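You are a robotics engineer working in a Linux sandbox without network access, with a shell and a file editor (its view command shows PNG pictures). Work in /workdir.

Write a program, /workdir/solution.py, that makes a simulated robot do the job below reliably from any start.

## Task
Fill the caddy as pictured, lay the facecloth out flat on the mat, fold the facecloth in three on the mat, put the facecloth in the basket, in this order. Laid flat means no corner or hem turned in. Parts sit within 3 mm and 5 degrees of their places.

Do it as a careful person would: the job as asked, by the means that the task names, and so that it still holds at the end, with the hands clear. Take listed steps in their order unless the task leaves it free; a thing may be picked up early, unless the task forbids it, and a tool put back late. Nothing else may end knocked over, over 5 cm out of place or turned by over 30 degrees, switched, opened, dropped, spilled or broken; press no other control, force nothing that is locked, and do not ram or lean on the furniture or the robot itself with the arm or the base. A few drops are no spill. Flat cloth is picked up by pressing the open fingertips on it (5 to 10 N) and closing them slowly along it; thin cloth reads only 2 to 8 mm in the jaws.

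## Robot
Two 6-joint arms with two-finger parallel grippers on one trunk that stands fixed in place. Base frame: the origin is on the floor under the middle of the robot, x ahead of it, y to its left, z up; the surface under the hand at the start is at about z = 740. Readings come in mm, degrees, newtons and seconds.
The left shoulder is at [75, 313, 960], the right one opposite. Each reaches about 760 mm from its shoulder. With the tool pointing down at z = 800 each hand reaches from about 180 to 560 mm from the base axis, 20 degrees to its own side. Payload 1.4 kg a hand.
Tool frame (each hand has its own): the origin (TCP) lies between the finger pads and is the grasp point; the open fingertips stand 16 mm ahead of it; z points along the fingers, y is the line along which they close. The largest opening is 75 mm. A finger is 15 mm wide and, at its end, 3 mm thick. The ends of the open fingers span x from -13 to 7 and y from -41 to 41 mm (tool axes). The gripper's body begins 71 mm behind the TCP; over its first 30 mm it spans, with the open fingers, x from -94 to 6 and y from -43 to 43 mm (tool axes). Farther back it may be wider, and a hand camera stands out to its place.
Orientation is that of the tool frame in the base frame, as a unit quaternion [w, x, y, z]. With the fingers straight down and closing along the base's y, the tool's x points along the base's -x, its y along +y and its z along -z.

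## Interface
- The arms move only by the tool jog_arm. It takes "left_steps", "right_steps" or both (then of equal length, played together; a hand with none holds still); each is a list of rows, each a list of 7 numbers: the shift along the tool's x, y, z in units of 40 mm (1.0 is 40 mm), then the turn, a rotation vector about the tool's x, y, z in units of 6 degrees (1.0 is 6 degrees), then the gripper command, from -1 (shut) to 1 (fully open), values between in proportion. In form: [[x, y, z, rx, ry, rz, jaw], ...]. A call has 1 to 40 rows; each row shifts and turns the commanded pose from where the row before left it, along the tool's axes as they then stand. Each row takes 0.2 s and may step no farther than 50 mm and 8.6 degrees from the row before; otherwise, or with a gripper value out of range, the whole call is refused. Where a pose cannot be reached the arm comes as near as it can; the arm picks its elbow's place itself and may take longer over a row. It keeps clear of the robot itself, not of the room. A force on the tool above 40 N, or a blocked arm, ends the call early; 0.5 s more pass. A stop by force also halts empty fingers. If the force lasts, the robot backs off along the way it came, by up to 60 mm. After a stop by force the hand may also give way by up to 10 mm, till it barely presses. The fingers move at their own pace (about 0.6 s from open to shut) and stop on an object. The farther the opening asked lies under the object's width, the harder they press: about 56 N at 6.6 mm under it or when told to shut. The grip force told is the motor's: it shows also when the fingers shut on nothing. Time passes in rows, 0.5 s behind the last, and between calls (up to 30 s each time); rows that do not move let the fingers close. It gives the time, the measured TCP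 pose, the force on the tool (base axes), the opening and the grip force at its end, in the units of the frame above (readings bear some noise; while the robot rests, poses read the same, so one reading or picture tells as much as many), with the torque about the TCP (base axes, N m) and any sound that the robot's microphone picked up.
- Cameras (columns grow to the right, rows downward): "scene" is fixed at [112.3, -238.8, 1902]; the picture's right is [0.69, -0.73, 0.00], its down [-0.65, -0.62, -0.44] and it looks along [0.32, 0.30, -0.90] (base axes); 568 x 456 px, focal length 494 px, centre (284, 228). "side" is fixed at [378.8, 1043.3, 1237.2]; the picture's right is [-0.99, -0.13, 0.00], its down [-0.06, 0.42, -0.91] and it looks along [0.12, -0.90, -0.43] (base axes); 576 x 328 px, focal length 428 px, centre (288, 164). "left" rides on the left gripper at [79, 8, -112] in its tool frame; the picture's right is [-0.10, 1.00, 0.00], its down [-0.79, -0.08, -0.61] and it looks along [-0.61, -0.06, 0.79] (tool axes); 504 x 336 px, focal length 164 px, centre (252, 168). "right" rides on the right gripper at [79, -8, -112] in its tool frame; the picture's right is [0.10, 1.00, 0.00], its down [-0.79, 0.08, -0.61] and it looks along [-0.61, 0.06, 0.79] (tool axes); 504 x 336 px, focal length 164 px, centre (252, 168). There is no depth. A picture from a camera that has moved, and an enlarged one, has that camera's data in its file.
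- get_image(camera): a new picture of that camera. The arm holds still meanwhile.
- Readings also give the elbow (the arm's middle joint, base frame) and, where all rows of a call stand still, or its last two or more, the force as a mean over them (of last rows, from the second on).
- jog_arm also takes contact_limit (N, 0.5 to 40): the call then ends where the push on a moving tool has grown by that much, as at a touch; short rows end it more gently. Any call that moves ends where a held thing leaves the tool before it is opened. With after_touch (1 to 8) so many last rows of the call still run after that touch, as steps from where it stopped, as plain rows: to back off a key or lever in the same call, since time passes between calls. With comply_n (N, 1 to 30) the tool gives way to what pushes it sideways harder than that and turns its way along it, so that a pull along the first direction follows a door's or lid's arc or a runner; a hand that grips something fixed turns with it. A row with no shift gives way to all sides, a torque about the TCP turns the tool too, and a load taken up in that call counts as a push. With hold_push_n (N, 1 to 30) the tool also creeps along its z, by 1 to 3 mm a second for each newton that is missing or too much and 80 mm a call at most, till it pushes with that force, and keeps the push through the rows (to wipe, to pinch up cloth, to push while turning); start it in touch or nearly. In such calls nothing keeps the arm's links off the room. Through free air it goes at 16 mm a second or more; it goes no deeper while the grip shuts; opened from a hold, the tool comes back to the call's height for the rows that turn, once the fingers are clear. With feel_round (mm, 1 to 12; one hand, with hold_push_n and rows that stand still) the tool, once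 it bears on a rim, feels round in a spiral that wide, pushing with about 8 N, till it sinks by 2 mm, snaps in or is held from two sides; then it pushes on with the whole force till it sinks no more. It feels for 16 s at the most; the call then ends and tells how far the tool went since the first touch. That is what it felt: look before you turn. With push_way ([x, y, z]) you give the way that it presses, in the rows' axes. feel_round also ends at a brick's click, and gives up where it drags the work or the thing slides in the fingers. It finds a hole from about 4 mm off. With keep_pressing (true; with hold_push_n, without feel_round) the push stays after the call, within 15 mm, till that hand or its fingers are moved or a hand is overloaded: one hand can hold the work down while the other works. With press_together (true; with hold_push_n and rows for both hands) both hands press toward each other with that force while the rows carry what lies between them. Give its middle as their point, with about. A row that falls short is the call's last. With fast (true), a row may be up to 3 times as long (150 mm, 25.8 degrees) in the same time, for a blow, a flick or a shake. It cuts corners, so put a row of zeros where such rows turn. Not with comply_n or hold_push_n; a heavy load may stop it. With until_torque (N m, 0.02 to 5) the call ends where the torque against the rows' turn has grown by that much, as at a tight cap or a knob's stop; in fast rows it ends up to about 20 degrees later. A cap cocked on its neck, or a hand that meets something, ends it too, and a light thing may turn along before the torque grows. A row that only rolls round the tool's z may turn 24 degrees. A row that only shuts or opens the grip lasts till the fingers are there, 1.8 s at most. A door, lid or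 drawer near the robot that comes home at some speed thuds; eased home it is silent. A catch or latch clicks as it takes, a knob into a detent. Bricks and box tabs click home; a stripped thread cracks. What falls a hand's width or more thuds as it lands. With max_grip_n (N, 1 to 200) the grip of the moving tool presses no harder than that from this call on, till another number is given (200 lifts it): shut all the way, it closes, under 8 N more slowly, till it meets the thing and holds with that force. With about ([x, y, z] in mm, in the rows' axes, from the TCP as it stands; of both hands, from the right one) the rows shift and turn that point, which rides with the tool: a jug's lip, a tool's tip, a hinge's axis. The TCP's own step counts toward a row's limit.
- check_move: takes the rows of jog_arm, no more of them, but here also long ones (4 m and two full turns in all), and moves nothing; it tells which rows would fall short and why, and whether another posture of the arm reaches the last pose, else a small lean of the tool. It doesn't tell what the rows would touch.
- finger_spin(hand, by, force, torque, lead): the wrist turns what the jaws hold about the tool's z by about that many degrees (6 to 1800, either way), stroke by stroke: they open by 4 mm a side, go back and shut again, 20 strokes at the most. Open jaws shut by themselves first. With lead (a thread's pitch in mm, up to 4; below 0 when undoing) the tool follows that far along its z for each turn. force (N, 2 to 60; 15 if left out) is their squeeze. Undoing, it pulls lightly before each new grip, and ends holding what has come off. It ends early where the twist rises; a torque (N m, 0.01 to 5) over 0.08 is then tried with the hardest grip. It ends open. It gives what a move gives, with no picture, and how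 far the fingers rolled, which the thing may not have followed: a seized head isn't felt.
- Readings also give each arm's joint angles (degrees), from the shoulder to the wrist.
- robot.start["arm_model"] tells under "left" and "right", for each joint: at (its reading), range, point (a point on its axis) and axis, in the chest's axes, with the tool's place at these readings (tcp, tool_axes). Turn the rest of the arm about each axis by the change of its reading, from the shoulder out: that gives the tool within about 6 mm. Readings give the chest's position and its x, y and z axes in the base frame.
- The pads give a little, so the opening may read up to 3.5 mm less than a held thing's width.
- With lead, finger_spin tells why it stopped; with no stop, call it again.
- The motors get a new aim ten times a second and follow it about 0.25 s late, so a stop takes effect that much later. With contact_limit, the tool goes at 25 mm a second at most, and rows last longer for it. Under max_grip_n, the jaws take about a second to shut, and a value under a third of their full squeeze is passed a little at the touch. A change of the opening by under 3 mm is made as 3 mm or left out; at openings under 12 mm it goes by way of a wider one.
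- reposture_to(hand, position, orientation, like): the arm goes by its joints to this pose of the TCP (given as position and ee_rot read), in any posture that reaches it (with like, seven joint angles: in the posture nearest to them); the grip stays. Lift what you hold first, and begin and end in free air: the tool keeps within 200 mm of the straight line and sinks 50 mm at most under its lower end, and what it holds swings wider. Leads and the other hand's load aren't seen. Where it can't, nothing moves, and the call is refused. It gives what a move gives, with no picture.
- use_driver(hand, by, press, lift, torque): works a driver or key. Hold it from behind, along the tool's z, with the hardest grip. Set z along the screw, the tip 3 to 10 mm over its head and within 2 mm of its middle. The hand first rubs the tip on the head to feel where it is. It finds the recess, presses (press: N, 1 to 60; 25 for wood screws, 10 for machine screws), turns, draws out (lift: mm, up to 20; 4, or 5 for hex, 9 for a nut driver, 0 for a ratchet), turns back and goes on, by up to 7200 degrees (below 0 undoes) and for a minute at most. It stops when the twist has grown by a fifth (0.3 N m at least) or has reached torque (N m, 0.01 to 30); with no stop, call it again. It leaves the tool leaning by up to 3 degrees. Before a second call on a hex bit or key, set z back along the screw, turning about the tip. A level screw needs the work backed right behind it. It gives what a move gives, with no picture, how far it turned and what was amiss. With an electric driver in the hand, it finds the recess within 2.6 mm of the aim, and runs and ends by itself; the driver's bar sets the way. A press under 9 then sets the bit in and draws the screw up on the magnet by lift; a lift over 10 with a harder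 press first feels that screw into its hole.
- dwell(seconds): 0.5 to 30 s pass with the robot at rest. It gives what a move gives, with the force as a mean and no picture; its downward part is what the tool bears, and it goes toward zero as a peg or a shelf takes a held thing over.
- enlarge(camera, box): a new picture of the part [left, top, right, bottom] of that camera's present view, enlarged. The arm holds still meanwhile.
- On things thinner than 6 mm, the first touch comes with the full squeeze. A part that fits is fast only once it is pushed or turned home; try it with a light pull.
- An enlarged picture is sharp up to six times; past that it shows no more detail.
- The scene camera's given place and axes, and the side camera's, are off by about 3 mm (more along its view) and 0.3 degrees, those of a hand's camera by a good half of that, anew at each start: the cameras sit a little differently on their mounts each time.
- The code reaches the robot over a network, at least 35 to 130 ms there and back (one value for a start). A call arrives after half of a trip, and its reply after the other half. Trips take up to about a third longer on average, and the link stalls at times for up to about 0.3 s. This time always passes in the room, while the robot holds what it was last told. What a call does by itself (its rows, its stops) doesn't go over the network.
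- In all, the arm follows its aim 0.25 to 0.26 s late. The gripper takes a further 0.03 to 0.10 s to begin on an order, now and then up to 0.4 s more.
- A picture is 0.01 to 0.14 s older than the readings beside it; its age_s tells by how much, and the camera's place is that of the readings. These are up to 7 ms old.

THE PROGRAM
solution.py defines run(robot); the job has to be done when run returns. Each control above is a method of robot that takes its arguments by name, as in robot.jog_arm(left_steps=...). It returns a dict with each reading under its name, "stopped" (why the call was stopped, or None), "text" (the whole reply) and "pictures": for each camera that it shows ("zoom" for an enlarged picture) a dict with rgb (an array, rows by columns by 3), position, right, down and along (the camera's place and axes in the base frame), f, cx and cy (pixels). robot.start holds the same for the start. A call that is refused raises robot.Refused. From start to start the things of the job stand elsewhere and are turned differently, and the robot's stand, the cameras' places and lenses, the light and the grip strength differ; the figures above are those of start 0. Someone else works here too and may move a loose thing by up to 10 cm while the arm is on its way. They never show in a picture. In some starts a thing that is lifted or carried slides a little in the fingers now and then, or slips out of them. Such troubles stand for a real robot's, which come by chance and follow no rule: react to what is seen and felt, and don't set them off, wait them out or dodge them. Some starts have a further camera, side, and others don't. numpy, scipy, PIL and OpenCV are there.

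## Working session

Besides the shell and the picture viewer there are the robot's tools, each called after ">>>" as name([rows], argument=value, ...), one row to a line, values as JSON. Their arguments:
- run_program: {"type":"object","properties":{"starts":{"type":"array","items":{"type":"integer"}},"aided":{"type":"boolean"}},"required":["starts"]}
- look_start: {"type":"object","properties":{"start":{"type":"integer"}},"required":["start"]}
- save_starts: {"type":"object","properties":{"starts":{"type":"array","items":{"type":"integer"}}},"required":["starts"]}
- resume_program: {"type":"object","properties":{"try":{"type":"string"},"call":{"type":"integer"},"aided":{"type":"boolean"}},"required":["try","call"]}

Start 0 reads:
clock: 0.0
left_position: [226.8, 497.6, 964.1]
left_ee_rot: [-0.015, -0.001, 1.0, 0.002]
left_wrist_force: [-0.5, -0.3, 0.9]
left_wrist_torque: [0.02, 0.02, 0.0]
left_grip_width: 75.0
left_grip_force: 0.0
left_joint angles: [-42.4, 4.7, 0.0, 103.6, 72.7, 91.4, -42.3]
left_elbow: [90.9, 328.1, 1223.0]
right_position: [326.3, -82.3, 963.5]
right_ee_rot: [0.008, -0.001, 1.0, 0.001]
right_wrist_force: [-0.3, 0.0, 0.2]
right_wrist_torque: [-0.03, 0.01, 0.0]
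right_grip_width: 75.0
right_grip_force: 0.0
right_joint angles: [35.3, 23.1, 0.0, 80.3, 75.8, 90.4, 35.1]
right_elbow: [161.1, -228.9, 1203.0]
chest position: [0.0, 0.0, 959.9]
chest axes: [[1.0, -0.0004, 0.0], [0.0004, 1.0, 0.0], [0.0, 0.0, 1.0]]
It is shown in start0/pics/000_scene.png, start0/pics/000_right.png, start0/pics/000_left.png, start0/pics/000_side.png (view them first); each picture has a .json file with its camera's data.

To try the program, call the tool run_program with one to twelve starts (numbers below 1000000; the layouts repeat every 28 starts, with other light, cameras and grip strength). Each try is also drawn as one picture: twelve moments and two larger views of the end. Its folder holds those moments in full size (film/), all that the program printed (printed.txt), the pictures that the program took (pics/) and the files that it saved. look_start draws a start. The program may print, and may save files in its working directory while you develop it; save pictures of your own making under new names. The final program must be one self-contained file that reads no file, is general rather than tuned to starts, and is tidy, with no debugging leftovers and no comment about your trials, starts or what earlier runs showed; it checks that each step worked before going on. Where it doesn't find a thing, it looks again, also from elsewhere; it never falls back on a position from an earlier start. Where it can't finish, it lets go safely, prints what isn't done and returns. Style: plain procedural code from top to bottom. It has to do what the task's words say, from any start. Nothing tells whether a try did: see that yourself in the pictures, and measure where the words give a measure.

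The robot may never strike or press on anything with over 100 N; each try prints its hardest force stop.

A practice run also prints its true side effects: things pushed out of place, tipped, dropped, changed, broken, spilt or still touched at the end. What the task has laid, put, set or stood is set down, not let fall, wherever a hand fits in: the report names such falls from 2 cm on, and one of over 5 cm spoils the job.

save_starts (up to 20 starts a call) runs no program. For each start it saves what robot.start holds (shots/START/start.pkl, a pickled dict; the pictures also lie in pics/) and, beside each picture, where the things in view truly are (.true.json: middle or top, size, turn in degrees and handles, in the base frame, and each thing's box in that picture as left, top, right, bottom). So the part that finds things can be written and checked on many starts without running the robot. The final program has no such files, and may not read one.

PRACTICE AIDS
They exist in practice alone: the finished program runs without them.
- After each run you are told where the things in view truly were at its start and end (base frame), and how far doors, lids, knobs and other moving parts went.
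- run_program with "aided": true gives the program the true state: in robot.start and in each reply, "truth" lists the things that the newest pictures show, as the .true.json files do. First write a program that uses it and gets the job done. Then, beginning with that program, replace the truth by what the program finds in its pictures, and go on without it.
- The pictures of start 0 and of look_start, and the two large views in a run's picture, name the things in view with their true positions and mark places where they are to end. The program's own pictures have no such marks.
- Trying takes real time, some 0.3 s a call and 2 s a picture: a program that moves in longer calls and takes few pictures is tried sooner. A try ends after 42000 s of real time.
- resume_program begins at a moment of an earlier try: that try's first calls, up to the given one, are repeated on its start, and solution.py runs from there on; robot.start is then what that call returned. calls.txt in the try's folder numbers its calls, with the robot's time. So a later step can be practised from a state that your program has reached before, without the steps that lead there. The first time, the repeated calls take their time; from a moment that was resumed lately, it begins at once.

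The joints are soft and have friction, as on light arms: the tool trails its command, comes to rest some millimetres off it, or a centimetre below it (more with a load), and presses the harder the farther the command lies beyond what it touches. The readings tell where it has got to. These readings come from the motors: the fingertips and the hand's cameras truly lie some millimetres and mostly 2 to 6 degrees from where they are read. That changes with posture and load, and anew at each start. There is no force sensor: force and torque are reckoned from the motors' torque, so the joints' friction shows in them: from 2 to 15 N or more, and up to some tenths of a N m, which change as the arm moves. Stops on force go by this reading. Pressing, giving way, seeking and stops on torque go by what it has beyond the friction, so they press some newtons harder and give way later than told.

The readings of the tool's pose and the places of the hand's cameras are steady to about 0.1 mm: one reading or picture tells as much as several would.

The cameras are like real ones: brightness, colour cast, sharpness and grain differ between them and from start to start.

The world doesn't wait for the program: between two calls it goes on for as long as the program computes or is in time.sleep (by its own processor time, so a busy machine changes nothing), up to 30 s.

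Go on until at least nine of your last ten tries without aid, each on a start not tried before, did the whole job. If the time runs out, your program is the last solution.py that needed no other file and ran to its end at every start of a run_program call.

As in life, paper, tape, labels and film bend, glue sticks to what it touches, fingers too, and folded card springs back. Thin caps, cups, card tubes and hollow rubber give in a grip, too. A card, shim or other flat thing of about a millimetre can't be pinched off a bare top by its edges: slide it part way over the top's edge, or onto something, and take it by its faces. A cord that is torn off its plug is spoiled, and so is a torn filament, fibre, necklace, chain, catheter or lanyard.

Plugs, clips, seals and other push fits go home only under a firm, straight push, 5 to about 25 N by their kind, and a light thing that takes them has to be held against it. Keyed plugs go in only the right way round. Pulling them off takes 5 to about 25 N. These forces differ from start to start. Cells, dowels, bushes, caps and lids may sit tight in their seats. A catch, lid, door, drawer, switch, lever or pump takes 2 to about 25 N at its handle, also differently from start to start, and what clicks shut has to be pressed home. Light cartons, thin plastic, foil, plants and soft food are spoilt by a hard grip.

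```bash
cd /workdir; ls -laR . | head -60; cat start0/pics/*.json; nproc; free -g; python3 -V
```

```text
.:
total 16
drwxr-xr-x  4 agent agent 4096 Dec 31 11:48 .
drwxr-xr-x 22 root  root  4096 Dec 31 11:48 ..
drwxr-xr-x  2 agent agent 4096 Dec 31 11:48 pics
drwxr-xr-x  3 agent agent 4096 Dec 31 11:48 start0

./pics:
total 8
drwxr-xr-x 2 agent agent 4096 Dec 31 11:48 .
drwxr-xr-x 4 agent agent 4096 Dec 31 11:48 ..

./start0:
total 12
drwxr-xr-x 3 agent agent 4096 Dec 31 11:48 .
drwxr-xr-x 4 agent agent 4096 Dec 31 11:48 ..
drwxr-xr-x 2 agent agent 4096 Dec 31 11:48 pics

./start0/pics:
total 1136
drwxr-xr-x 2 agent agent   4096 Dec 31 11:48 .
drwxr-xr-x 3 agent agent   4096 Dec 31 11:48 ..
-rw-r--r-- 1 agent agent    197 Jan  1  1970 000_left.json
-rw-r--r-- 1 agent agent 212921 Jan  1  1970 000_left.png
-rw-r--r-- 1 agent agent    196 Jan  1  1970 000_right.json
-rw-r--r-- 1 agent agent 257375 Jan  1  1970 000_right.png
-rw-r--r-- 1 agent agent    196 Jan  1  1970 000_scene.json
-rw-r--r-- 1 agent agent 378888 Jan  1  1970 000_scene.png
-rw-r--r-- 1 agent agent    197 Jan  1  1970 000_side.json
-rw-r--r-- 1 agent agent 286718 Jan  1  1970 000_side.png
{"position": [151.7, 505.1, 1078.9], "right": [0.0966, 0.9953, 0.0016], "down": [0.8048, -0.0791, 0.5884], "along": [0.5858, -0.0556, -0.8086], "f": 164.3, "cx": 252.0, "cy": 168.0, "age_s": 0.133}{"position": [245.5, -90.2, 1074.7], "right": [-0.0996, 0.995, -0.0001], "down": [0.7769, 0.0778, 0.6248], "along": [0.6218, 0.0621, -0.7808], "f": 164.3, "cx": 252.0, "cy": 168.0, "age_s": 0.111}{"position": [112.3, -238.8, 1902.0], "right": [0.6872, -0.7264, 0.0], "down": [-0.6518, -0.6166, -0.4416], "along": [0.3208, 0.3035, -0.8972], "f": 493.7, "cx": 284.0, "cy": 228.0, "age_s": 0.12}{"position": [378.8, 1043.3, 1237.2], "right":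 [-0.9912, -0.132, 0.0], "down": [-0.0561, 0.4213, -0.9052], "along": [0.1195, -0.8972, -0.4251], "f": 428.2, "cx": 288.0, "cy": 164.0, "age_s": 0.137}2
               total        used        free      shared  buff/cache   available
Mem:               3           0           3           0           0           3
Swap:              0           0           0
Python 3.13.15
```

View /workdir/start0/pics/000_scene.png

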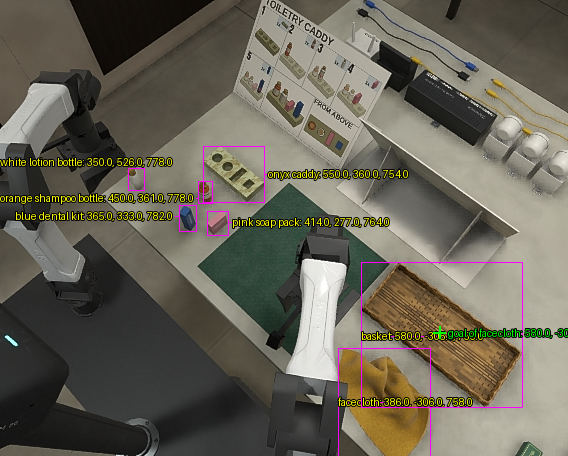

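View /workdir/start0/pics/000_right.png

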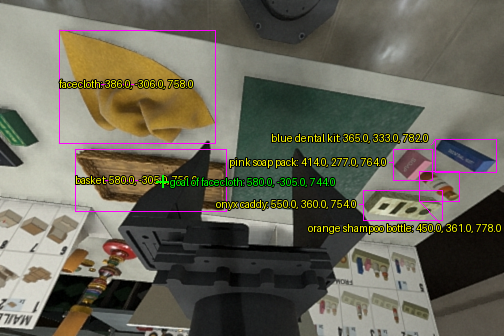

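View /workdir/start0/pics/000_left.png

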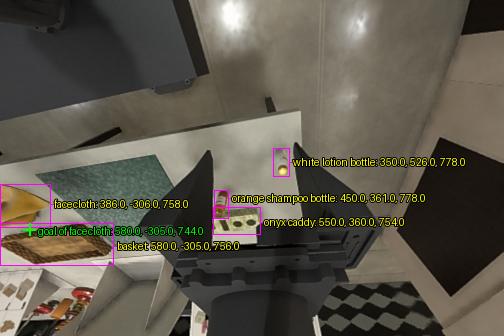

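View /workdir/start0/pics/000_side.png

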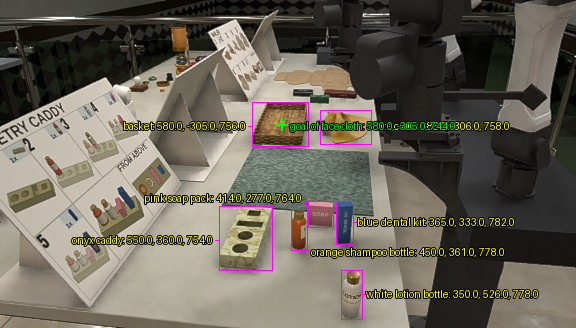

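>>> save_starts(starts=[0,1,2,3,4,5,6,7,8,9,10,11,12,13,14,15,16,17,18,19])

```text
shots/0: start.pkl, pics/000_scene.true.json, pics/000_right.true.json, pics/000_left.true.json, pics/000_side.true.json
shots/1: start.pkl, pics/000_scene.true.json, pics/000_right.true.json, pics/000_left.true.json, pics/000_side.true.json
shots/2: start.pkl, pics/000_scene.true.json, pics/000_right.true.json, pics/000_left.true.json, pics/000_side.true.json
shots/3: start.pkl, pics/000_scene.true.json, pics/000_right.true.json, pics/000_left.true.json, pics/000_side.true.json
shots/4: start.pkl, pics/000_scene.true.json, pics/000_right.true.json, pics/000_left.true.json, pics/000_side.true.json
shots/5: start.pkl, pics/000_scene.true.json, pics/000_right.true.json, pics/000_left.true.json, pics/000_side.true.json
shots/6: start.pkl, pics/000_scene.true.json, pics/000_right.true.json, pics/000_left.true.json, pics/000_side.true.json
shots/7: start.pkl, pics/000_scene.true.json, pics/000_right.true.json, pics/000_left.true.json, pics/000_side.true.json
shots/8: start.pkl, pics/000_scene.true.json, pics/000_right.true.json, pics/000_left.true.json, pics/000_side.true.json
shots/9: start.pkl, pics/000_scene.true.json, pics/000_right.true.json, pics/000_left.true.json, pics/000_side.true.json
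shots/10: start.pkl, pics/000_scene.true.json, pics/000_right.true.json, pics/000_left.true.json, pics/000_side.true.json
shots/11: start.pkl, pics/000_scene.true.json, pics/000_right.true.json, pics/000_left.true.json, pics/000_side.true.json
shots/12: start.pkl, pics/000_scene.true.json, pics/000_right.true.json, pics/000_left.true.json, pics/000_side.true.json
shots/13: start.pkl, pics/000_scene.true.json, pics/000_right.true.json, pics/000_left.true.json, pics/000_side.true.json
shots/14: start.pkl, pics/000_scene.true.json, pics/000_right.true.json, pics/000_left.true.json, pics/000_side.true.json
shots/15: start.pkl, pics/000_scene.true.json, pics/000_right.true.json, pics/000_left.true.json, pics/000_side.true.json
shots/16: start.pkl, pics/000_scene.true.json, pics/000_right.true.json, pics/000_left.true.json, pics/000_side.true.json
shots/17: start.pkl, pics/000_scene.true.json, pics/000_right.true.json, pics/000_left.true.json, pics/000_side.true.json
shots/18: start.pkl, pics/000_scene.true.json, pics/000_right.true.json, pics/000_left.true.json, pics/000_side.true.json
shots/19: start.pkl, pics/000_scene.true.json, pics/000_right.true.json, pics/000_left.true.json, pics/000_side.true.json
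```

```bash
cd /workdir; ls shots/0 shots/0/pics; cat shots/0/pics/000_scene.true.json; python3 -c "
import pickle
d=pickle.load(open('shots/0/start.pkl','rb'))
for k,v in d.items():
    if k=='pictures':
        for c,p in v.items(): print(c,{a:(b if a!='rgb' else b.shape) for a,b in p.items()})
    else: print(k,repr(v))
"
```

```text
shots/0:
pics
start.pkl

shots/0/pics:
000_left.json
000_left.png
000_left.true.json
000_right.json
000_right.png
000_right.true.json
000_scene.json
000_scene.png
000_scene.true.json
000_side.json
000_side.png
000_side.true.json
{"time_s": 0.0, "things": [{"name": "orange shampoo bottle", "centre": [450.0, 361.0, 778.0], "size": [28.0, 28.0, 77.0], "yaw": -56.0, "tilt": 0, "foot_top_z": [740.0, 817.0], "box": [198, 181, 212, 203]}, {"name": "white lotion bottle", "centre": [350.0, 526.0, 778.0], "size": [28.0, 28.0, 77.0], "yaw": -179.0, "tilt": 0, "foot_top_z": [740.0, 817.0], "box": [128, 168, 144, 190]}, {"name": "pink soap pack", "centre": [414.0, 277.0, 764.0], "size": [18.0, 50.0, 48.0], "yaw": -91.0, "tilt": 0, "foot_top_z": [740.0, 788.0], "box": [207, 211, 228, 235]}, {"name": "blue dental kit", "centre": [365.0, 333.0, 782.0], "size": [20.0, 25.0, 85.0], "yaw": -75.0, "tilt": 0, "foot_top_z": [740.0, 825.0], "box": [179, 205, 196, 231]}, {"name": "facecloth", "centre": [386.0, -306.0, 758.0], "corners": [[404.0, -398.0, 771.0], [397.0, -166.0, 743.0], [358.0, -187.0, 743.0], [280.0, -412.0, 746.0]], "top_z": 803.0, "own_corners": [[407.0, -306.0, 743.0], [367.0, -394.0, 743.0], [280.0, -412.0, 746.0], [397.0, -166.0, 743.0]], "lies_open": 0.37, "box": [338, 348, 430, 456]}, {"name": "mat", "top": [470.0, 60.0, 744.0], "size": [350.0, 340.0], "yaw": -90.0}, {"name": "basket", "top": [580.0, -305.0, 744.0], "size": [332.0, 142.0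], "yaw": -87.0}, {"name": "basket", "centre": [580.0, -305.0, 756.0], "size": [340.0, 150.0, 32.0], "yaw": -87.0, "tilt": 0, "foot_top_z": [740.0, 772.0], "box": [361, 262, 522, 407]}, {"name": "onyx caddy", "centre": [550.0, 360.0, 754.0], "size": [170.0, 66.0, 28.0], "yaw": -90.0, "tilt": 0, "foot_top_z": [740.0, 768.0], "box": [203, 146, 264, 202]}]}stopped None
text 'clock: 0.0\nleft_position: [226.8, 497.6, 964.1]\nleft_ee_rot: [-0.015, -0.001, 1.0, 0.002]\nleft_wrist_force: [-0.5, -0.3, 0.9]\nleft_wrist_torque: [0.02, 0.02, 0.0]\nleft_grip_width: 75.0\nleft_grip_force: 0.0\nleft_joint angles: [-42.4, 4.7, 0.0, 103.6, 72.7, 91.4, -42.3]\nleft_elbow: [90.9, 328.1, 1223.0]\nright_position: [326.3, -82.3, 963.5]\nright_ee_rot: [0.008, -0.001, 1.0, 0.001]\nright_wrist_force: [-0.3, 0.0, 0.2]\nright_wrist_torque: [-0.03, 0.01, 0.0]\nright_grip_width: 75.0\nright_grip_force: 0.0\nright_joint angles: [35.3, 23.1, 0.0, 80.3, 75.8, 90.4, 35.1]\nright_elbow: [161.1, -228.9, 1203.0]\nchest position: [0.0, 0.0, 959.9]\nchest axes: [[1.0, -0.0004, 0.0], [0.0004, 1.0, 0.0], [0.0, 0.0, 1.0]]'
clock 0.0
left_position [226.8, 497.6, 964.1]
left_ee_rot [-0.015, -0.001, 1.0, 0.002]
left_wrist_force [-0.5, -0.3, 0.9]
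left_wrist_torque [0.02, 0.02, 0.0]
left_grip_width 75.0
left_grip_force 0.0
left_joint angles [-42.4, 4.7, 0.0, 103.6, 72.7, 91.4, -42.3]
left_elbow [90.9, 328.1, 1223.0]
right_position [326.3, -82.3, 963.5]
right_ee_rot [0.008, -0.001, 1.0, 0.001]
right_wrist_force [-0.3, 0.0, 0.2]
right_wrist_torque [-0.03, 0.01, 0.0]
right_grip_width 75.0
right_grip_force 0.0
right_joint angles [35.3, 23.1, 0.0, 80.3, 75.8, 90.4, 35.1]
right_elbow [161.1, -228.9, 1203.0]
chest position [0.0, 0.0, 959.9]
chest axes [[1.0, -0.0004, 0.0], [0.0004, 1.0, 0.0], [0.0, 0.0, 1.0]]
scene {'position': array([ 112.3, -238.8, 1902. ]), 'right': array([ 0.6872, -0.7264,  0.    ]), 'down': array([-0.6518, -0.6166, -0.4416]), 'along': array([ 0.3208,  0.3035, -0.8972]), 'f': 493.7, 'cx': 284.0, 'cy': 228.0, 'age_s': 0.12, 'rgb': (456, 568, 3)}
right {'position': array([ 245.5,  -90.2, 1074.7]), 'right': array([-9.96e-02,  9.95e-01, -1.00e-04]), 'down': array([0.7769, 0.0778, 0.6248]), 'along': array([ 0.6218,  0.0621, -0.7808]), 'f': 164.3, 'cx': 252.0, 'cy': 168.0, 'age_s': 0.111, 'rgb': (336, 504, 3)}
left {'position': array([ 151.7,  505.1, 1078.9]), 'right': array([0.0966, 0.9953, 0.0016]), 'down': array([ 0.8048, -0.0791,  0.5884]), 'along': array([ 0.5858, -0.0556, -0.8086]), 'f': 164.3, 'cx': 252.0, 'cy': 168.0, 'age_s': 0.133, 'rgb': (336, 504, 3)}
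side {'position': array([ 378.8, 1043.3, 1237.2]), 'right': array([-0.9912, -0.132 ,  0.    ]), 'down': array([-0.0561,  0.4213, -0.9052]), 'along': array([ 0.1195, -0.8972, -0.4251]), 'f': 428.2, 'cx': 288.0, 'cy': 164.0, 'age_s': 0.137, 'rgb': (328, 576, 3)}
arm_model {'left': {'at': [-42.45, 4.73, 0.0, 103.59, 72.7, 91.36, -42.31], 'range': [[-148.0, 173.0], [-88.0, 118.0], [0.0, 0.0], [2.0, 175.0], [-88.0, 88.0], [2.0, 178.0], [-118.0, 118.0]], 'point': [[60.0, 300.0, -40.9], [74.8, 313.5, 0.0], [74.8, 313.5, 0.0], [90.8, 328.2, 263.1], [276.4, 497.9, 243.0], [304.5, 523.7, 168.3], [274.4, 497.2, 133.8]], 'axis': [[0.0, 0.0, -1.0], [-0.6749, 0.7379, 0.0], [0.0, 0.0, 0.0], [-0.6749, 0.7379, 0.0], [-0.6749, 0.7379, 0.0], [0.7378, 0.6748, -0.0179], [0.0292, -0.0054, 0.9996]], 'slides': [False, False, False, False, False, False, False], 'tcp': [226.6, 497.8, 4.1], 'tool_axes': [[-0.9996, -0.0023, 0.0292], [-0.0021, 1.0, 0.0054], [-0.0292, 0.0054, -0.9996]]}, 'right': {'at': [35.32, 23.11, 0.0, 80.27, 75.81, 90.44, 35.15], 'range': [[-148.0, 173.0], [-88.0, 118.0], [0.0, 0.0], [2.0, 175.0], [-88.0, 88.0], [2.0, 178.0], [-118.0, 118.0]], 'point': [[60.0, -300.0, -40.9], [76.3, -288.4, 0.0], [76.3, -288.4, 0.0], [160.8, -228.5, 242.8], [366.7, -82.7, 244.5], [399.8, -59.3, 171.1], [368.1, -82.0, 135.2]], 'axis': [[0.0, 0.0, 1.0], [-0.5781, 0.816, 0.0], [0.0, 0.0, 0.0], [-0.5781, 0.816, 0.0], [-0.5781, 0.816, 0.0], [-0.8159, -0.5781, -0.0142], [0.0161, 0.0019, -0.9999]], 'slides': [False, False, False, False, False, False, False], 'tcp': [326.2, -81.9, 3.5], 'tool_axes': [[-0.9999, -0.0029, -0.0161], [-0.0029, 1.0, 0.0019], [0.0161, 0.0019, -0.9999]]}}
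```

>>> save_starts(starts=[20,21,22,23,24,25,26,27,28,29,30,31,32,33,34,35,36,37,38,39])

```text
shots/20: start.pkl, pics/000_scene.true.json, pics/000_right.true.json, pics/000_left.true.json, pics/000_side.true.json
shots/21: start.pkl, pics/000_scene.true.json, pics/000_right.true.json, pics/000_left.true.json, pics/000_side.true.json
shots/22: start.pkl, pics/000_scene.true.json, pics/000_right.true.json, pics/000_left.true.json, pics/000_side.true.json
shots/23: start.pkl, pics/000_scene.true.json, pics/000_right.true.json, pics/000_left.true.json, pics/000_side.true.json
shots/24: start.pkl, pics/000_scene.true.json, pics/000_right.true.json, pics/000_left.true.json, pics/000_side.true.json
shots/25: start.pkl, pics/000_scene.true.json, pics/000_right.true.json, pics/000_left.true.json, pics/000_side.true.json
shots/26: start.pkl, pics/000_scene.true.json, pics/000_right.true.json, pics/000_left.true.json, pics/000_side.true.json
shots/27: start.pkl, pics/000_scene.true.json, pics/000_right.true.json, pics/000_left.true.json, pics/000_side.true.json
shots/28: start.pkl, pics/000_scene.true.json, pics/000_right.true.json, pics/000_left.true.json, pics/000_side.true.json
shots/29: start.pkl, pics/000_scene.true.json, pics/000_right.true.json, pics/000_left.true.json, pics/000_side.true.json
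shots/30: start.pkl, pics/000_scene.true.json, pics/000_right.true.json, pics/000_left.true.json, pics/000_side.true.json
shots/31: start.pkl, pics/000_scene.true.json, pics/000_right.true.json, pics/000_left.true.json, pics/000_side.true.json
shots/32: start.pkl, pics/000_scene.true.json, pics/000_right.true.json, pics/000_left.true.json, pics/000_side.true.json
shots/33: start.pkl, pics/000_scene.true.json, pics/000_right.true.json, pics/000_left.true.json, pics/000_side.true.json
shots/34: start.pkl, pics/000_scene.true.json, pics/000_right.true.json, pics/000_left.true.json, pics/000_side.true.json
shots/35: start.pkl, pics/000_scene.true.json, pics/000_right.true.json, pics/000_left.true.json, pics/000_side.true.json
shots/36: start.pkl, pics/000_scene.true.json, pics/000_right.true.json, pics/000_left.true.json, pics/000_side.true.json
shots/37: start.pkl, pics/000_scene.true.json, pics/000_right.true.json, pics/000_left.true.json, pics/000_side.true.json
shots/38: start.pkl, pics/000_scene.true.json, pics/000_right.true.json, pics/000_left.true.json, pics/000_side.true.json
shots/39: start.pkl, pics/000_scene.true.json, pics/000_right.true.json, pics/000_left.true.json, pics/000_side.true.json
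```

```bash
cd /workdir; mkdir -p dev v; cat > dev/lib.py <<'E'
import pickle, json, numpy as np, cv2, glob
from PIL import Image
def load(s): return pickle.load(open(f'/workdir/shots/{s}/start.pkl','rb'))
def truth(s):
    out={}
    for f in sorted(glob.glob(f'/workdir/shots/{s}/pics/*.true.json')):
        for t in json.load(open(f))['things']:
            k=t['name']+('_top' if 'top' in t else '')
            out.setdefault(k,t)
    return out
def sheet(ims,cols,name,labels=None,scale=1):
    ims=[cv2.resize(np.ascontiguousarray(i),None,fx=scale,fy=scale,interpolation=cv2.INTER_CUBIC if scale>1 else cv2.INTER_AREA) for i in ims]
    h=max(i.shape[0] for i in ims); w=max(i.shape[1] for i in ims)
    rows=(len(ims)+cols-1)//cols
    S=np.zeros((rows*h,cols*w,3),np.uint8)
    for k,i in enumerate(ims):
        if i.ndim==2: i=np.dstack([i]*3)
        y,x=(k//cols)*h,(k%cols)*w
        S[y:y+i.shape[0],x:x+i.shape[1]]=i
        if labels: cv2.putText(S,str(labels[k]),(x+4,y+18),0,0.6,(255,0,255),2)
    Image.fromarray(S).save(name)
E
python3 -c "
import sys; sys.path.insert(0,'dev')
from lib import *
for s in range(40):
    d=load(s); T=truth(s)
    print(s, list(d['pictures'])[3:], d['pictures']['scene']['position'], d['pictures']['scene']['f'], d['pictures']['scene']['rgb'].shape, d['left_position'], d['right_position'], d['chest position'])
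    if s<28: print('   ', '; '.join(f\"{k} {[int(x) for x in t.get('centre',t.get('top'))]} {t.get('yaw','')}\" for k,t in T.items() if k!='basket_top'))
sheet([load(s)['pictures']['scene']['rgb'] for s in range(12)],4,'v/a.png',range(12),0.8)
"
```

```text
0 ['side'] [ 112.3 -238.8 1902. ] 493.7 (456, 568, 3) [226.8, 497.6, 964.1] [326.3, -82.3, 963.5] [0.0, 0.0, 959.9]
    orange shampoo bottle [450, 361, 778] -56.0; white lotion bottle [350, 526, 778] -179.0; pink soap pack [414, 277, 764] -91.0; blue dental kit [365, 333, 782] -75.0; facecloth [386, -306, 758] ; mat_top [470, 60, 744] -90.0; basket [580, -305, 756] -87.0; onyx caddy [550, 360, 754] -90.0
1 ['side'] [ 226.2 -119.5 1938.4] 449.8 (456, 568, 3) [262.9, 457.5, 960.9] [313.2, -129.1, 967.4] [-0.2, 0.0, 960.1]
    orange shampoo bottle [573, 252, 778] -89.0; white lotion bottle [465, 434, 778] -108.0; pink soap pack [481, 322, 764] 171.0; blue dental kit [452, 212, 782] -121.0; facecloth [457, -395, 761] ; mat_top [570, -40, 744] -90.0
2 ['side'] [ 790.8 -392.  2278.9] 561.3 (456, 568, 3) [321.3, 88.1, 964.7] [353.2, -175.5, 963.5] [-0.2, -0.0, 960.1]
    orange shampoo bottle [435, 202, 778] 113.0; white lotion bottle [482, 260, 778] -6.0; pink soap pack [435, 353, 764] -98.0; blue dental kit [356, 259, 782] -98.0; facecloth [433, -424, 760] ; mat_top [470, -40, 744] -90.0; onyx caddy [550, 260, 754] -90.0; basket [586, -434, 756] -82.0
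3 ['side'] [ 201.    46.7 1971.1] 466.6 (456, 568, 3) [270.2, 450.6, 962.5] [255.5, -97.4, 1005.2] [-0.2, -0.0, 960.1]
    orange shampoo bottle [459, 168, 778] 37.0; white lotion bottle [309, 258, 778] -84.0; pink soap pack [524, 387, 764] -178.0; blue dental kit [416, 295, 782] -52.0; facecloth [385, -406, 762] ; mat_top [470, -40, 744] -90.0; onyx caddy [550, 260, 754] -90.0
4 ['side'] [ 722.5   57.6 1913.5] 489.8 (456, 568, 3) [345.2, 190.9, 963.7] [258.1, -83.1, 992.5] [0.0, 0.1, 959.9]
    orange shampoo bottle [414, 233, 778] -97.0; white lotion bottle [334, 325, 778] 19.0; pink soap pack [267, 381, 764] -25.0; blue dental kit [404, 354, 782] -105.0; facecloth [358, -360, 766] ; mat_top [420, 10, 744] -90.0; onyx caddy [500, 310, 754] -90.0
5 ['side'] [  70.6 -203.5 2271.6] 590.0 (456, 568, 3) [270.2, 450.6, 962.6] [338.5, -203.3, 963.7] [0.1, 0.2, 960.0]
    orange shampoo bottle [470, 282, 778] -132.0; white lotion bottle [427, 224, 778] -93.0; pink soap pack [518, 357, 764] 146.0; blue dental kit [535, 215, 782] -71.0; facecloth [453, -413, 762] ; mat_top [570, -40, 744] -90.0
6 ['side'] [ 165.9 -228.1 1944.8] 478.5 (456, 568, 3) [253.6, 474.7, 961.4] [311.3, -119.0, 993.1] [0.1, 0.0, 960.0]
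    orange shampoo bottle [548, 449, 778] 27.0; white lotion bottle [459, 241, 778] 144.0; pink soap pack [389, 329, 764] -141.0; blue dental kit [316, 238, 782] -71.0; facecloth [356, -328, 762] ; mat_top [470, 10, 744] -90.0; onyx caddy [550, 310, 754] -90.0; basket [565, -376, 756] -94.0
7 ['side'] [ 244.4   25.4 1973. ] 502.9 (456, 568, 3) [231.9, 489.7, 1025.8] [256.3, -89.2, 995.0] [0.2, 0.0, 959.9]
    orange shampoo bottle [465, 445, 778] 148.0; white lotion bottle [533, 375, 778] -13.0; pink soap pack [470, 346, 764] 13.0; blue dental kit [405, 302, 782] -63.0; facecloth [467, -284, 763] ; mat_top [520, 60, 744] -90.0
8 ['side'] [ 470.3  275.5 1954.4] 368.1 (456, 568, 3) [301.0, 143.9, 963.6] [260.8, -78.6, 1001.5] [-0.0, -0.1, 960.0]
    orange shampoo bottle [326, 220, 778] -160.0; white lotion bottle [445, 258, 778] -159.0; pink soap pack [461, 408, 764] 87.0; blue dental kit [425, 343, 782] -105.0; facecloth [374, -340, 761] ; mat_top [470, 10, 744] -90.0; onyx caddy [550, 310, 754] -90.0
9 ['side'] [ 469.   206.7 1989.4] 377.0 (456, 568, 3) [361.1, 262.7, 963.8] [273.7, -27.9, 993.5] [0.0, 0.1, 959.9]
    orange shampoo bottle [317, 456, 778] -65.0; white lotion bottle [412, 360, 778] -5.0; pink soap pack [435, 511, 764] -84.0; blue dental kit [346, 396, 782] -108.0; facecloth [415, -238, 765] ; mat_top [470, 110, 744] -90.0; onyx caddy [550, 410, 754] -90.0
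10 ['side'] [ 138.  -187.4 1919.8] 516.2 (456, 568, 3) [253.7, 476.7, 1005.1] [307.1, -131.7, 963.9] [-0.1, -0.1, 959.9]
    orange shampoo bottle [436, 311, 778] -81.0; white lotion bottle [511, 362, 778] 28.0; pink soap pack [624, 440, 764] 46.0; blue dental kit [412, 250, 782] -94.0; facecloth [395, -350, 761] ; mat_top [520, 10, 744] -90.0
11 ['side'] [  38.2  111.5 2281.7] 626.4 (456, 568, 3) [231.9, 498.2, 962.3] [263.4, -63.0, 988.7] [-0.2, -0.1, 959.9]
    orange shampoo bottle [533, 408, 778] 8.0; white lotion bottle [392, 451, 778] 127.0; pink soap pack [506, 479, 764] 87.0; blue dental kit [358, 265, 782] -89.0; facecloth [399, -287, 760] ; mat_top [520, 60, 744] -90.0; onyx caddy [600, 360, 754] -90.0
12 ['side'] [ 119.5 -205.1 1922. ] 489.6 (456, 568, 3) [214.7, 511.1, 961.4] [265.7, -64.3, 963.5] [-0.1, 0.1, 959.8]
    orange shampoo bottle [384, 428, 778] -178.0; white lotion bottle [451, 434, 778] 108.0; pink soap pack [428, 353, 764] 71.0; blue dental kit [326, 352, 782] -95.0; facecloth [407, -243, 763] ; mat_top [470, 110, 744] -90.0; onyx caddy [550, 410, 754] -90.0; basket [575, -284, 756] -84.0
13 ['side'] [ 225.7 -159.1 1962.1] 502.6 (456, 568, 3) [261.5, 465.8, 961.3] [307.8, -128.3, 964.2] [0.1, -0.0, 960.3]
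    orange shampoo bottle [507, 272, 778] -128.0; white lotion bottle [340, 234, 778] 34.0; pink soap pack [469, 330, 764] -121.0; blue dental kit [479, 221, 782] -108.0; facecloth [463, -360, 762] ; mat_top [520, 10, 744] -90.0; onyx caddy [600, 310, 754] -90.0
14 ['side'] [ 117.9  291.8 2251.2] 596.1 (456, 568, 3) [262.2, 71.6, 989.5] [252.4, -100.8, 1016.9] [0.1, 0.1, 960.1]
    orange shampoo bottle [356, 324, 778] -154.0; white lotion bottle [462, 382, 778] -120.0; pink soap pack [320, 178, 764] -6.0; blue dental kit [454, 224, 782] -89.0; facecloth [369, -428, 762] ; mat_top [470, -40, 744] -90.0; onyx caddy [550, 260, 754] -90.0
15 ['side'] [ 739.2   79.7 1909.6] 476.8 (456, 568, 3) [298.5, 147.2, 1001.2] [319.5, -99.1, 963.6] [0.0, -0.1, 959.9]
    orange shampoo bottle [305, 412, 778] 150.0; white lotion bottle [376, 336, 778] 69.0; pink soap pack [450, 318, 764] 168.0; blue dental kit [381, 226, 782] -84.0; facecloth [353, -370, 758] ; mat_top [470, 10, 744] -90.0; onyx caddy [550, 310, 754] -90.0
16 ['side'] [ 812.8 -202.7 1901.7] 458.5 (456, 568, 3) [253.5, 98.1, 1015.2] [302.3, -140.2, 963.7] [-0.0, 0.2, 960.0]
    orange shampoo bottle [428, 269, 778] 77.0; white lotion bottle [479, 369, 778] 1.0; pink soap pack [384, 329, 764] -69.0; blue dental kit [359, 264, 782] -78.0; facecloth [435, -358, 761] ; mat_top [470, 10, 744] -90.0; basket [588, -360, 756] -92.0; onyx caddy [550, 310, 754] -90.0
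17 ['side'] [ 188.    96.6 1979.1] 503.6 (456, 568, 3) [206.3, 514.9, 1012.1] [271.6, -15.3, 964.2] [0.0, 0.0, 960.0]
    orange shampoo bottle [442, 368, 778] 79.0; white lotion bottle [305, 490, 778] 147.0; pink soap pack [413, 493, 764] 115.0; blue dental kit [314, 357, 782] -61.0; facecloth [400, -274, 760] ; mat_top [470, 110, 744] -90.0; onyx caddy [550, 410, 754] -90.0
18 ['side'] [ 538.5  242.7 1959.3] 332.0 (456, 568, 3) [349.3, 184.2, 963.5] [303.8, -137.4, 963.8] [0.0, 0.0, 960.0]
    orange shampoo bottle [308, 255, 778] -132.0; white lotion bottle [425, 339, 778] -28.0; pink soap pack [398, 425, 764] 134.0; blue dental kit [451, 244, 782] -117.0; facecloth [365, -348, 761] ; mat_top [470, 10, 744] -90.0; onyx caddy [550, 310, 754] -90.0; basket [584, -416, 756] -79.0
19 ['side'] [ 289.6  -80.7 1980.9] 450.3 (456, 568, 3) [255.8, 472.4, 996.1] [305.6, -135.4, 963.5] [0.1, -0.2, 960.0]
    orange shampoo bottle [460, 343, 778] 116.0; white lotion bottle [578, 354, 778] 91.0; pink soap pack [518, 272, 764] 29.0; blue dental kit [533, 331, 782] -113.0; facecloth [485, -378, 760] ; mat_top [570, 10, 744] -90.0
20 ['side'] [  66.4 -124.8 2301.4] 624.0 (456, 568, 3) [238.3, 494.8, 962.1] [320.7, -98.4, 963.7] [0.1, 0.1, 960.0]
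    orange shampoo bottle [498, 285, 778] 176.0; white lotion bottle [428, 457, 778] 136.0; pink soap pack [397, 391, 764] -133.0; blue dental kit [370, 329, 782] -60.0; facecloth [454, -289, 761] ; mat_top [520, 60, 744] -90.0; onyx caddy [600, 360, 754] -90.0
21 ['side'] [ 161.9  112.7 1912.2] 480.5 (456, 568, 3) [271.0, 455.5, 989.0] [256.0, -91.2, 1020.7] [0.1, -0.1, 960.1]
    orange shampoo bottle [563, 303, 778] -69.0; white lotion bottle [472, 338, 778] 28.0; pink soap pack [559, 196, 764] 88.0; blue dental kit [506, 265, 782] -107.0; facecloth [484, -419, 762] ; mat_top [570, -40, 744] -90.0
22 ['side'] [ 860.3  -89.2 1889.4] 464.7 (456, 568, 3) [319.0, 93.8, 964.3] [291.7, -161.2, 1009.0] [0.1, -0.1, 960.1]
    orange shampoo bottle [527, 317, 778] -42.0; white lotion bottle [470, 245, 778] -121.0; pink soap pack [355, 201, 764] 111.0; blue dental kit [533, 244, 782] -84.0; facecloth [465, -409, 763] ; mat_top [520, -40, 744] -90.0; onyx caddy [600, 260, 754] -90.0
23 ['side'] [ 492.8  266.3 1931.7] 351.1 (456, 568, 3) [375.4, 199.8, 963.8] [253.0, -109.6, 1019.0] [0.1, -0.1, 960.0]
    orange shampoo bottle [423, 446, 778] 28.0; white lotion bottle [445, 308, 778] 102.0; pink soap pack [321, 280, 764] -153.0; blue dental kit [428, 231, 782] -108.0; facecloth [395, -353, 762] ; mat_top [470, 10, 744] -90.0; onyx caddy [550, 310, 754] -90.0
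24 ['side'] [ 161.6  -70.5 1934. ] 465.0 (456, 568, 3) [256.5, 469.4, 961.1] [308.1, -128.0, 963.7] [-0.1, -0.0, 960.0]
    orange shampoo bottle [568, 233, 778] -1.0; white lotion bottle [410, 386, 778] -72.0; pink soap pack [510, 328, 764] -164.0; blue dental kit [512, 253, 782] -71.0; facecloth [461, -319, 762] ; mat_top [570, 10, 744] -90.0
25 ['side'] [ 220.4 -172.6 1956.8] 453.2 (456, 568, 3) [223.6, 504.0, 962.0] [265.4, -66.9, 963.7] [0.1, -0.0, 959.8]
    orange shampoo bottle [532, 327, 778] 170.0; white lotion bottle [407, 439, 778] -57.0; pink soap pack [505, 394, 764] 154.0; blue dental kit [384, 365, 782] -71.0; facecloth [441, -266, 760] ; mat_top [520, 110, 744] -90.0; onyx caddy [600, 410, 754] -90.0
26 ['side'] [ 721.   178.6 1928.9] 401.0 (456, 568, 3) [320.7, 91.1, 964.8] [284.3, -174.4, 1007.9] [-0.1, -0.1, 960.0]
    orange shampoo bottle [350, 329, 778] -52.0; white lotion bottle [471, 194, 778] -82.0; pink soap pack [305, 186, 764] 89.0; blue dental kit [469, 278, 782] -55.0; facecloth [344, -380, 760] ; mat_top [470, -40, 744] -90.0; onyx caddy [550, 260, 754] -90.0
27 ['side'] [ 220.8  295.5 1973.3] 407.4 (456, 568, 3) [309.8, 244.6, 1000.7] [269.8, -40.7, 964.3] [0.1, 0.0, 959.9]
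    orange shampoo bottle [306, 400, 778] 133.0; white lotion bottle [425, 325, 778] -3.0; pink soap pack [434, 478, 764] -88.0; blue dental kit [359, 386, 782] -112.0; facecloth [426, -285, 761] ; mat_top [470, 110, 744] -90.0; onyx caddy [550, 410, 754] -90.0
28 ['side'] [ 243.4  -34.6 1966.1] 468.6 (456, 568, 3) [230.0, 498.3, 961.7] [321.0, -91.7, 963.9] [0.1, -0.1, 960.2]
29 ['side'] [ 234.8   86.7 1927. ] 471.0 (456, 568, 3) [265.1, 460.3, 999.4] [313.2, -112.7, 963.5] [0.1, -0.1, 960.0]
30 ['side'] [ 130.3 -327.8 1917.2] 427.4 (456, 568, 3) [272.7, 454.6, 1012.5] [348.8, -184.5, 963.4] [-0.1, 0.1, 959.9]
31 ['side'] [ 151.8 -351.2 1937. ] 436.5 (456, 568, 3) [269.5, 450.3, 962.6] [283.6, -175.7, 1015.8] [0.1, 0.0, 960.1]
32 ['side'] [ -86.5  263.7 2231.3] 626.4 (456, 568, 3) [307.1, 129.3, 963.7] [304.4, -136.5, 1012.2] [0.0, 0.0, 960.2]
33 ['side'] [  -8.9 -318.5 2228.9] 598.6 (456, 568, 3) [270.7, 454.9, 961.9] [338.4, -203.8, 963.8] [0.1, 0.1, 959.7]
34 ['side'] [ -87.5 -191.4 2243.6] 626.4 (456, 568, 3) [253.4, 475.0, 961.5] [259.2, -90.9, 1010.0] [-0.1, 0.1, 960.1]
35 ['side'] [ 220.2  -91.9 1962.5] 492.8 (456, 568, 3) [236.0, 492.9, 1023.8] [312.2, -114.0, 963.8] [0.0, -0.0, 959.9]
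36 ['side'] [ 414.6  214.2 2332.6] 548.1 (456, 568, 3) [298.3, 149.3, 1015.6] [306.3, -131.9, 963.3] [0.0, 0.2, 960.0]
37 ['side'] [ 270.2  398.9 1934.6] 379.1 (456, 568, 3) [321.4, 229.0, 1023.0] [272.4, -18.2, 964.6] [-0.1, 0.2, 960.1]
38 ['side'] [ 133.4   28.2 1930.6] 496.5 (456, 568, 3) [251.1, 473.6, 961.9] [260.2, -89.4, 992.6] [0.0, 0.1, 959.9]
39 ['side'] [ 697.2  -29.9 1975.7] 456.5 (456, 568, 3) [317.1, 239.8, 963.2] [310.6, -107.0, 964.2] [-0.1, -0.1, 960.1]
```

View /workdir/v/a.png

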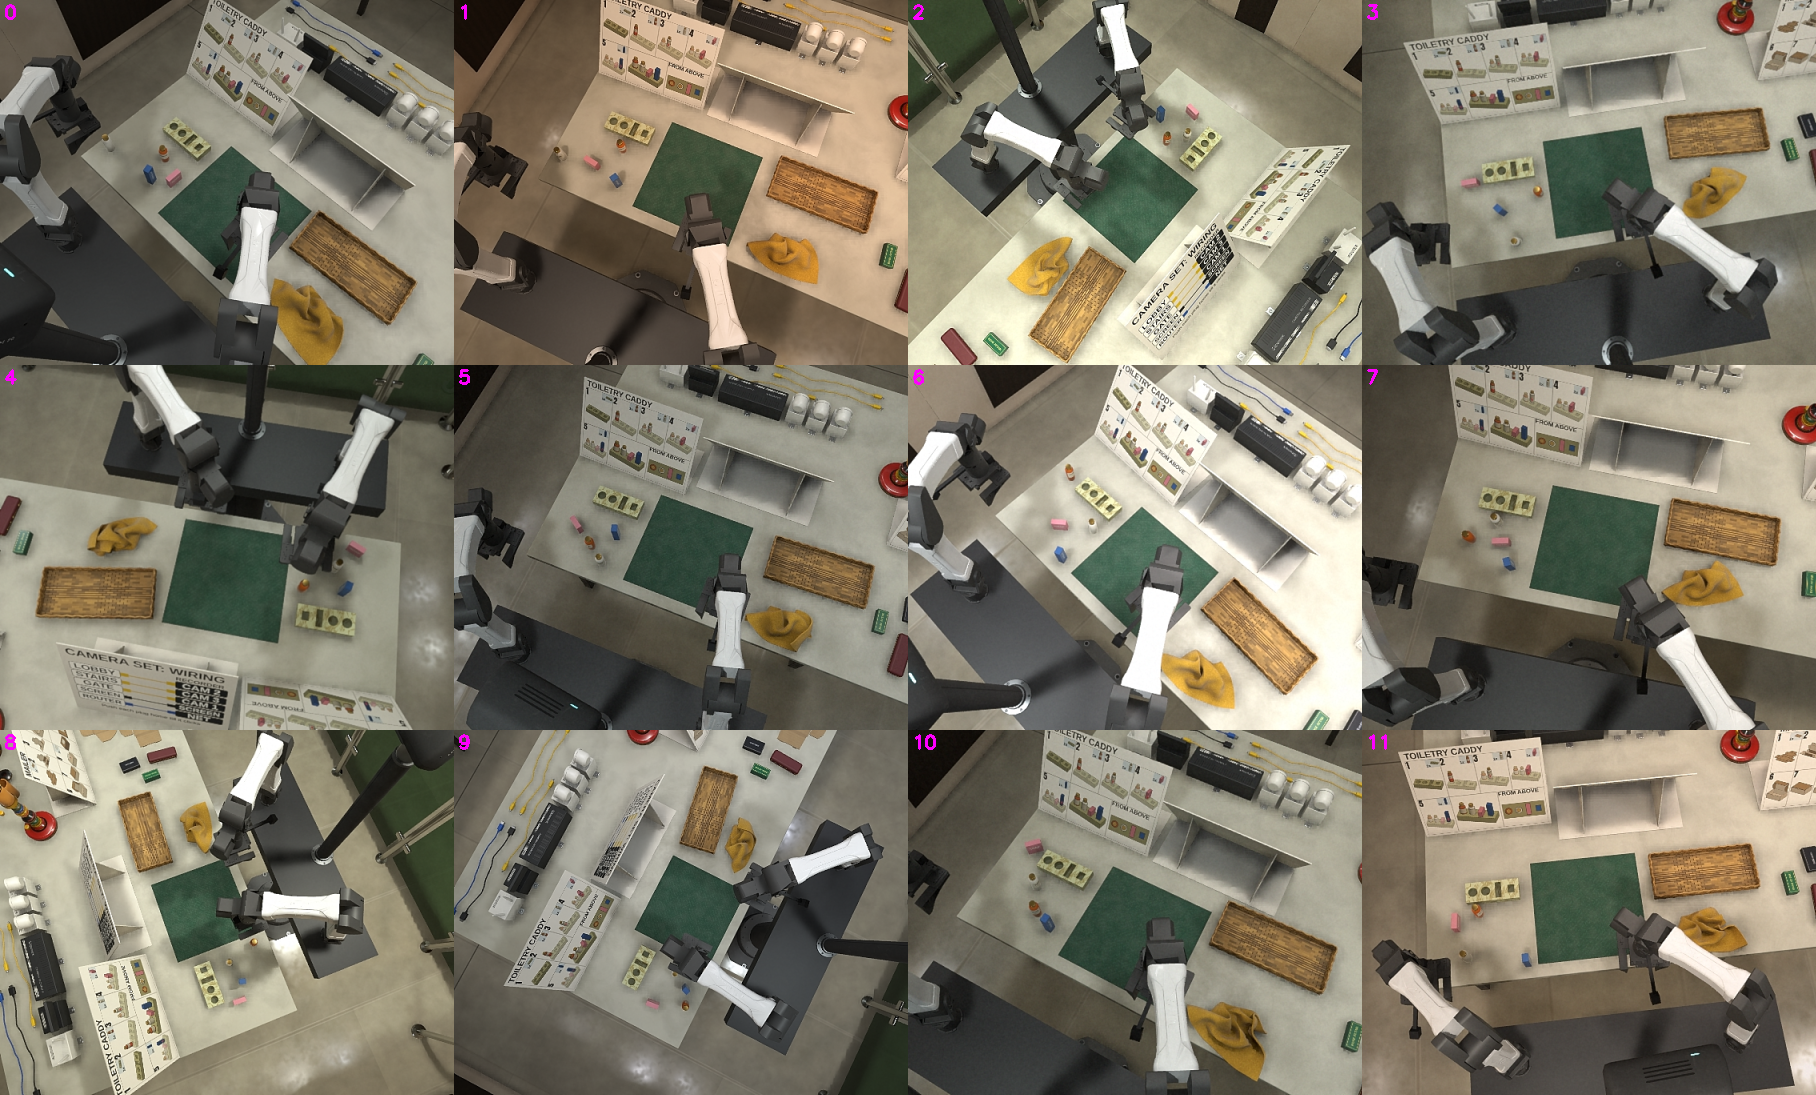

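```bash
cd /workdir; cat > solution.py <<'E'
import numpy as np, os, sys
def proj(c,p):
    d=np.array(p,float)-c['position']; z=d@c['along']
    return np.array([c['cx']+c['f']*(d@c['right'])/z, c['cy']+c['f']*(d@c['down'])/z])
def run(robot):
    print(os.getcwd(), os.listdir('.'), os.path.exists('/workdir/dev'), sys.version)
    print([m for m in dir(robot) if not m.startswith('_')])
    print(robot.start.get('truth'))
    c=robot.start['pictures']['scene']
    r=robot.enlarge(camera='scene',box=[225,0,400,170]); print(r['text']); print({k:(v if k!='rgb' else v.shape) for k,v in r['pictures']['zoom'].items()})
    r=robot.enlarge(camera='scene',box=[280,80,380,170])
    r=robot.enlarge(camera='scene',box=[170,140,270,240]); print({k:(v if k!='rgb' else v.shape) for k,v in r['pictures']['zoom'].items()})
    r=robot.enlarge(camera='side',box=[0,70,200,320])
    r=robot.enlarge(camera='side',box=[200,180,380,320])
    r=robot.enlarge(camera='right',box=[50,20,230,155])
    r=robot.jog_arm(left_steps=[[0,0,0,0,0,0,1]]); print(r['text']); print(r.keys(), r.get('pictures',{}).keys())
    r=robot.check_move(left_steps=[[-10,0,0,0,0,0,1],[-10,0,0,0,0,0,1]]); print(r)
E
```

```text
(no output)
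```

>>> run_program(starts=[0], aided=true)

```text
start 0: the program ran to its end; ended at 1 s after 8 calls; force stops 0; side effects: none; picture: runs/003_start0/film.png
truly, at the start (base frame, mm): orange shampoo bottle middle [450.0, 361.0, 778.0], turned -56.0 degrees; white lotion bottle middle [350.0, 526.0, 778.0], turned -179.0 degrees; pink soap pack middle [414.0, 277.0, 764.0], turned -91.0 degrees; blue dental kit middle [365.0, 333.0, 782.0], turned -75.0 degrees; facecloth middle [386.0, -306.0, 758.0], its own corners [[407.0, -306.0, 743.0], [367.0, -394.0, 743.0], [280.0, -412.0, 746.0], [397.0, -166.0, 743.0]], 37% lying open; mat top [470.0, 60.0, 744.0], turned -90.0 degrees; basket top [580.0, -305.0, 744.0], turned -87.0 degrees; basket middle [580.0, -305.0, 756.0], turned -87.0 degrees; onyx caddy middle [550.0, 360.0, 754.0], turned -90.0 degrees
truly, at the end (base frame, mm): orange shampoo bottle middle [450.0, 361.0, 778.0], turned -56.0 degrees; white lotion bottle middle [350.0, 526.0, 778.0], turned -179.0 degrees; pink soap pack middle [414.0, 277.0, 764.0], turned -91.0 degrees; blue dental kit middle [365.0, 333.0, 782.0], turned -75.0 degrees; facecloth middle [386.0, -306.0, 758.0], its own corners [[407.0, -306.0, 743.0], [367.0, -394.0, 743.0], [280.0, -412.0, 746.0], [397.0, -166.0, 743.0]], 37% lying open; mat top [470.0, 60.0, 744.0], turned -90.0 degrees; basket top [580.0, -305.0, 744.0], turned -87.0 degrees; basket middle [580.0, -305.0, 756.0], turned -87.0 degrees; onyx caddy middle [550.0, 360.0, 754.0], turned -90.0 degrees
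[35.3, 23.1, 0.0, 80.3, 75.8, 90.5, 35.1]
right_elbow: [161.1, -228.9, 1203.0]
left joints allow a turn about the tool's z of: [70.0, -170.0]
chest position: [0.0, 0.0, 959.9]
chest axes: [[1.0, 0.0, 0.0], [0.0, 1.0, 0.0], [0.0, 0.0, 1.0]]
dict_keys(['stopped', 'text', 'clock', 'left_position', 'left_ee_rot', 'left_wrist_force', 'left_mean force', 'left_wrist_torque', 'left_grip_width', 'left_grip_force', 'left_joint angles', 'left_elbow', 'right_position', 'right_ee_rot', 'right_wrist_force', 'right_mean force', 'right_wrist_torque', 'right_grip_width', 'right_grip_force', 'right_joint angles', 'right_elbow', "left joints allow a turn about the tool's z of", 'chest position', 'chest axes', 'truth', 'pictures']) dict_keys([])
{'stopped': None, 'text': 'left hand would fall short: row 1, 2 (row 1: joint 4 at its end (1 is at the shoulder); short by 211.0 mm and 0.0 degrees; no clear posture reaches the last pose from here)', 'left hand would fall short': 'row 1, 2 (row 1: joint 4 at its end (1 is at the shoulder); short by 211.0 mm and 0.0 degrees; no clear posture reaches the last pose from here)', 'truth': [{'name': 'orange shampoo bottle', 'centre': [450.0, 361.0, 778.0], 'size': [28.0, 28.0, 77.0], 'yaw': -56.0, 'tilt': 0, 'foot_top_z': [740.0, 817.0]}, {'name': 'white lotion bottle', 'centre': [350.0, 526.0, 778.0], 'size': [28.0, 28.0, 77.0], 'yaw': -179.0, 'tilt': 0, 'foot_top_z': [740.0, 817.0]}, {'name': 'pink soap pack', 'centre': [414.0, 277.0, 764.0], 'size': [18.0, 50.0, 48.0], 'yaw': -91.0, 'tilt': 0, 'foot_top_z': [740.0, 788.0]}, {'name': 'blue dental kit', 'centre': [365.0, 333.0, 782.0], 'size': [20.0, 25.0, 85.0], 'yaw': -75.0, 'tilt': 0, 'foot_top_z': [740.0, 825.0]}, {'name': 'facecloth', 'centre': [386.0, -306.0, 758.0], 'corners': [[404.0, -398.0, 771.0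], [397.0, -166.0, 743.0], [358.0, -187.0, 743.0], [280.0, -412.0, 746.0]], 'top_z': 803.0, 'own_corners': [[407.0, -306.0, 743.0], [367.0, -394.0, 743.0], [280.0, -412.0, 746.0], [397.0, -166.0, 743.0]], 'lies_open': 0.37}, {'name': 'mat', 'top': [470.0, 60.0, 744.0], 'size': [350.0, 340.0], 'yaw': -90.0}, {'name': 'basket', 'top': [580.0, -305.0, 744.0], 'size': [332.0, 142.0], 'yaw': -87.0}, {'name': 'basket', 'centre': [580.0, -305.0, 756.0], 'size': [340.0, 150.0, 32.0], 'yaw': -87.0, 'tilt': 0, 'foot_top_z': [740.0, 772.0]}, {'name': 'onyx caddy', 'centre': [550.0, 360.0, 754.0], 'size': [170.0, 66.0, 28.0], 'yaw': -90.0, 'tilt': 0, 'foot_top_z': [740.0, 768.0]}], 'pictures': {}}
```

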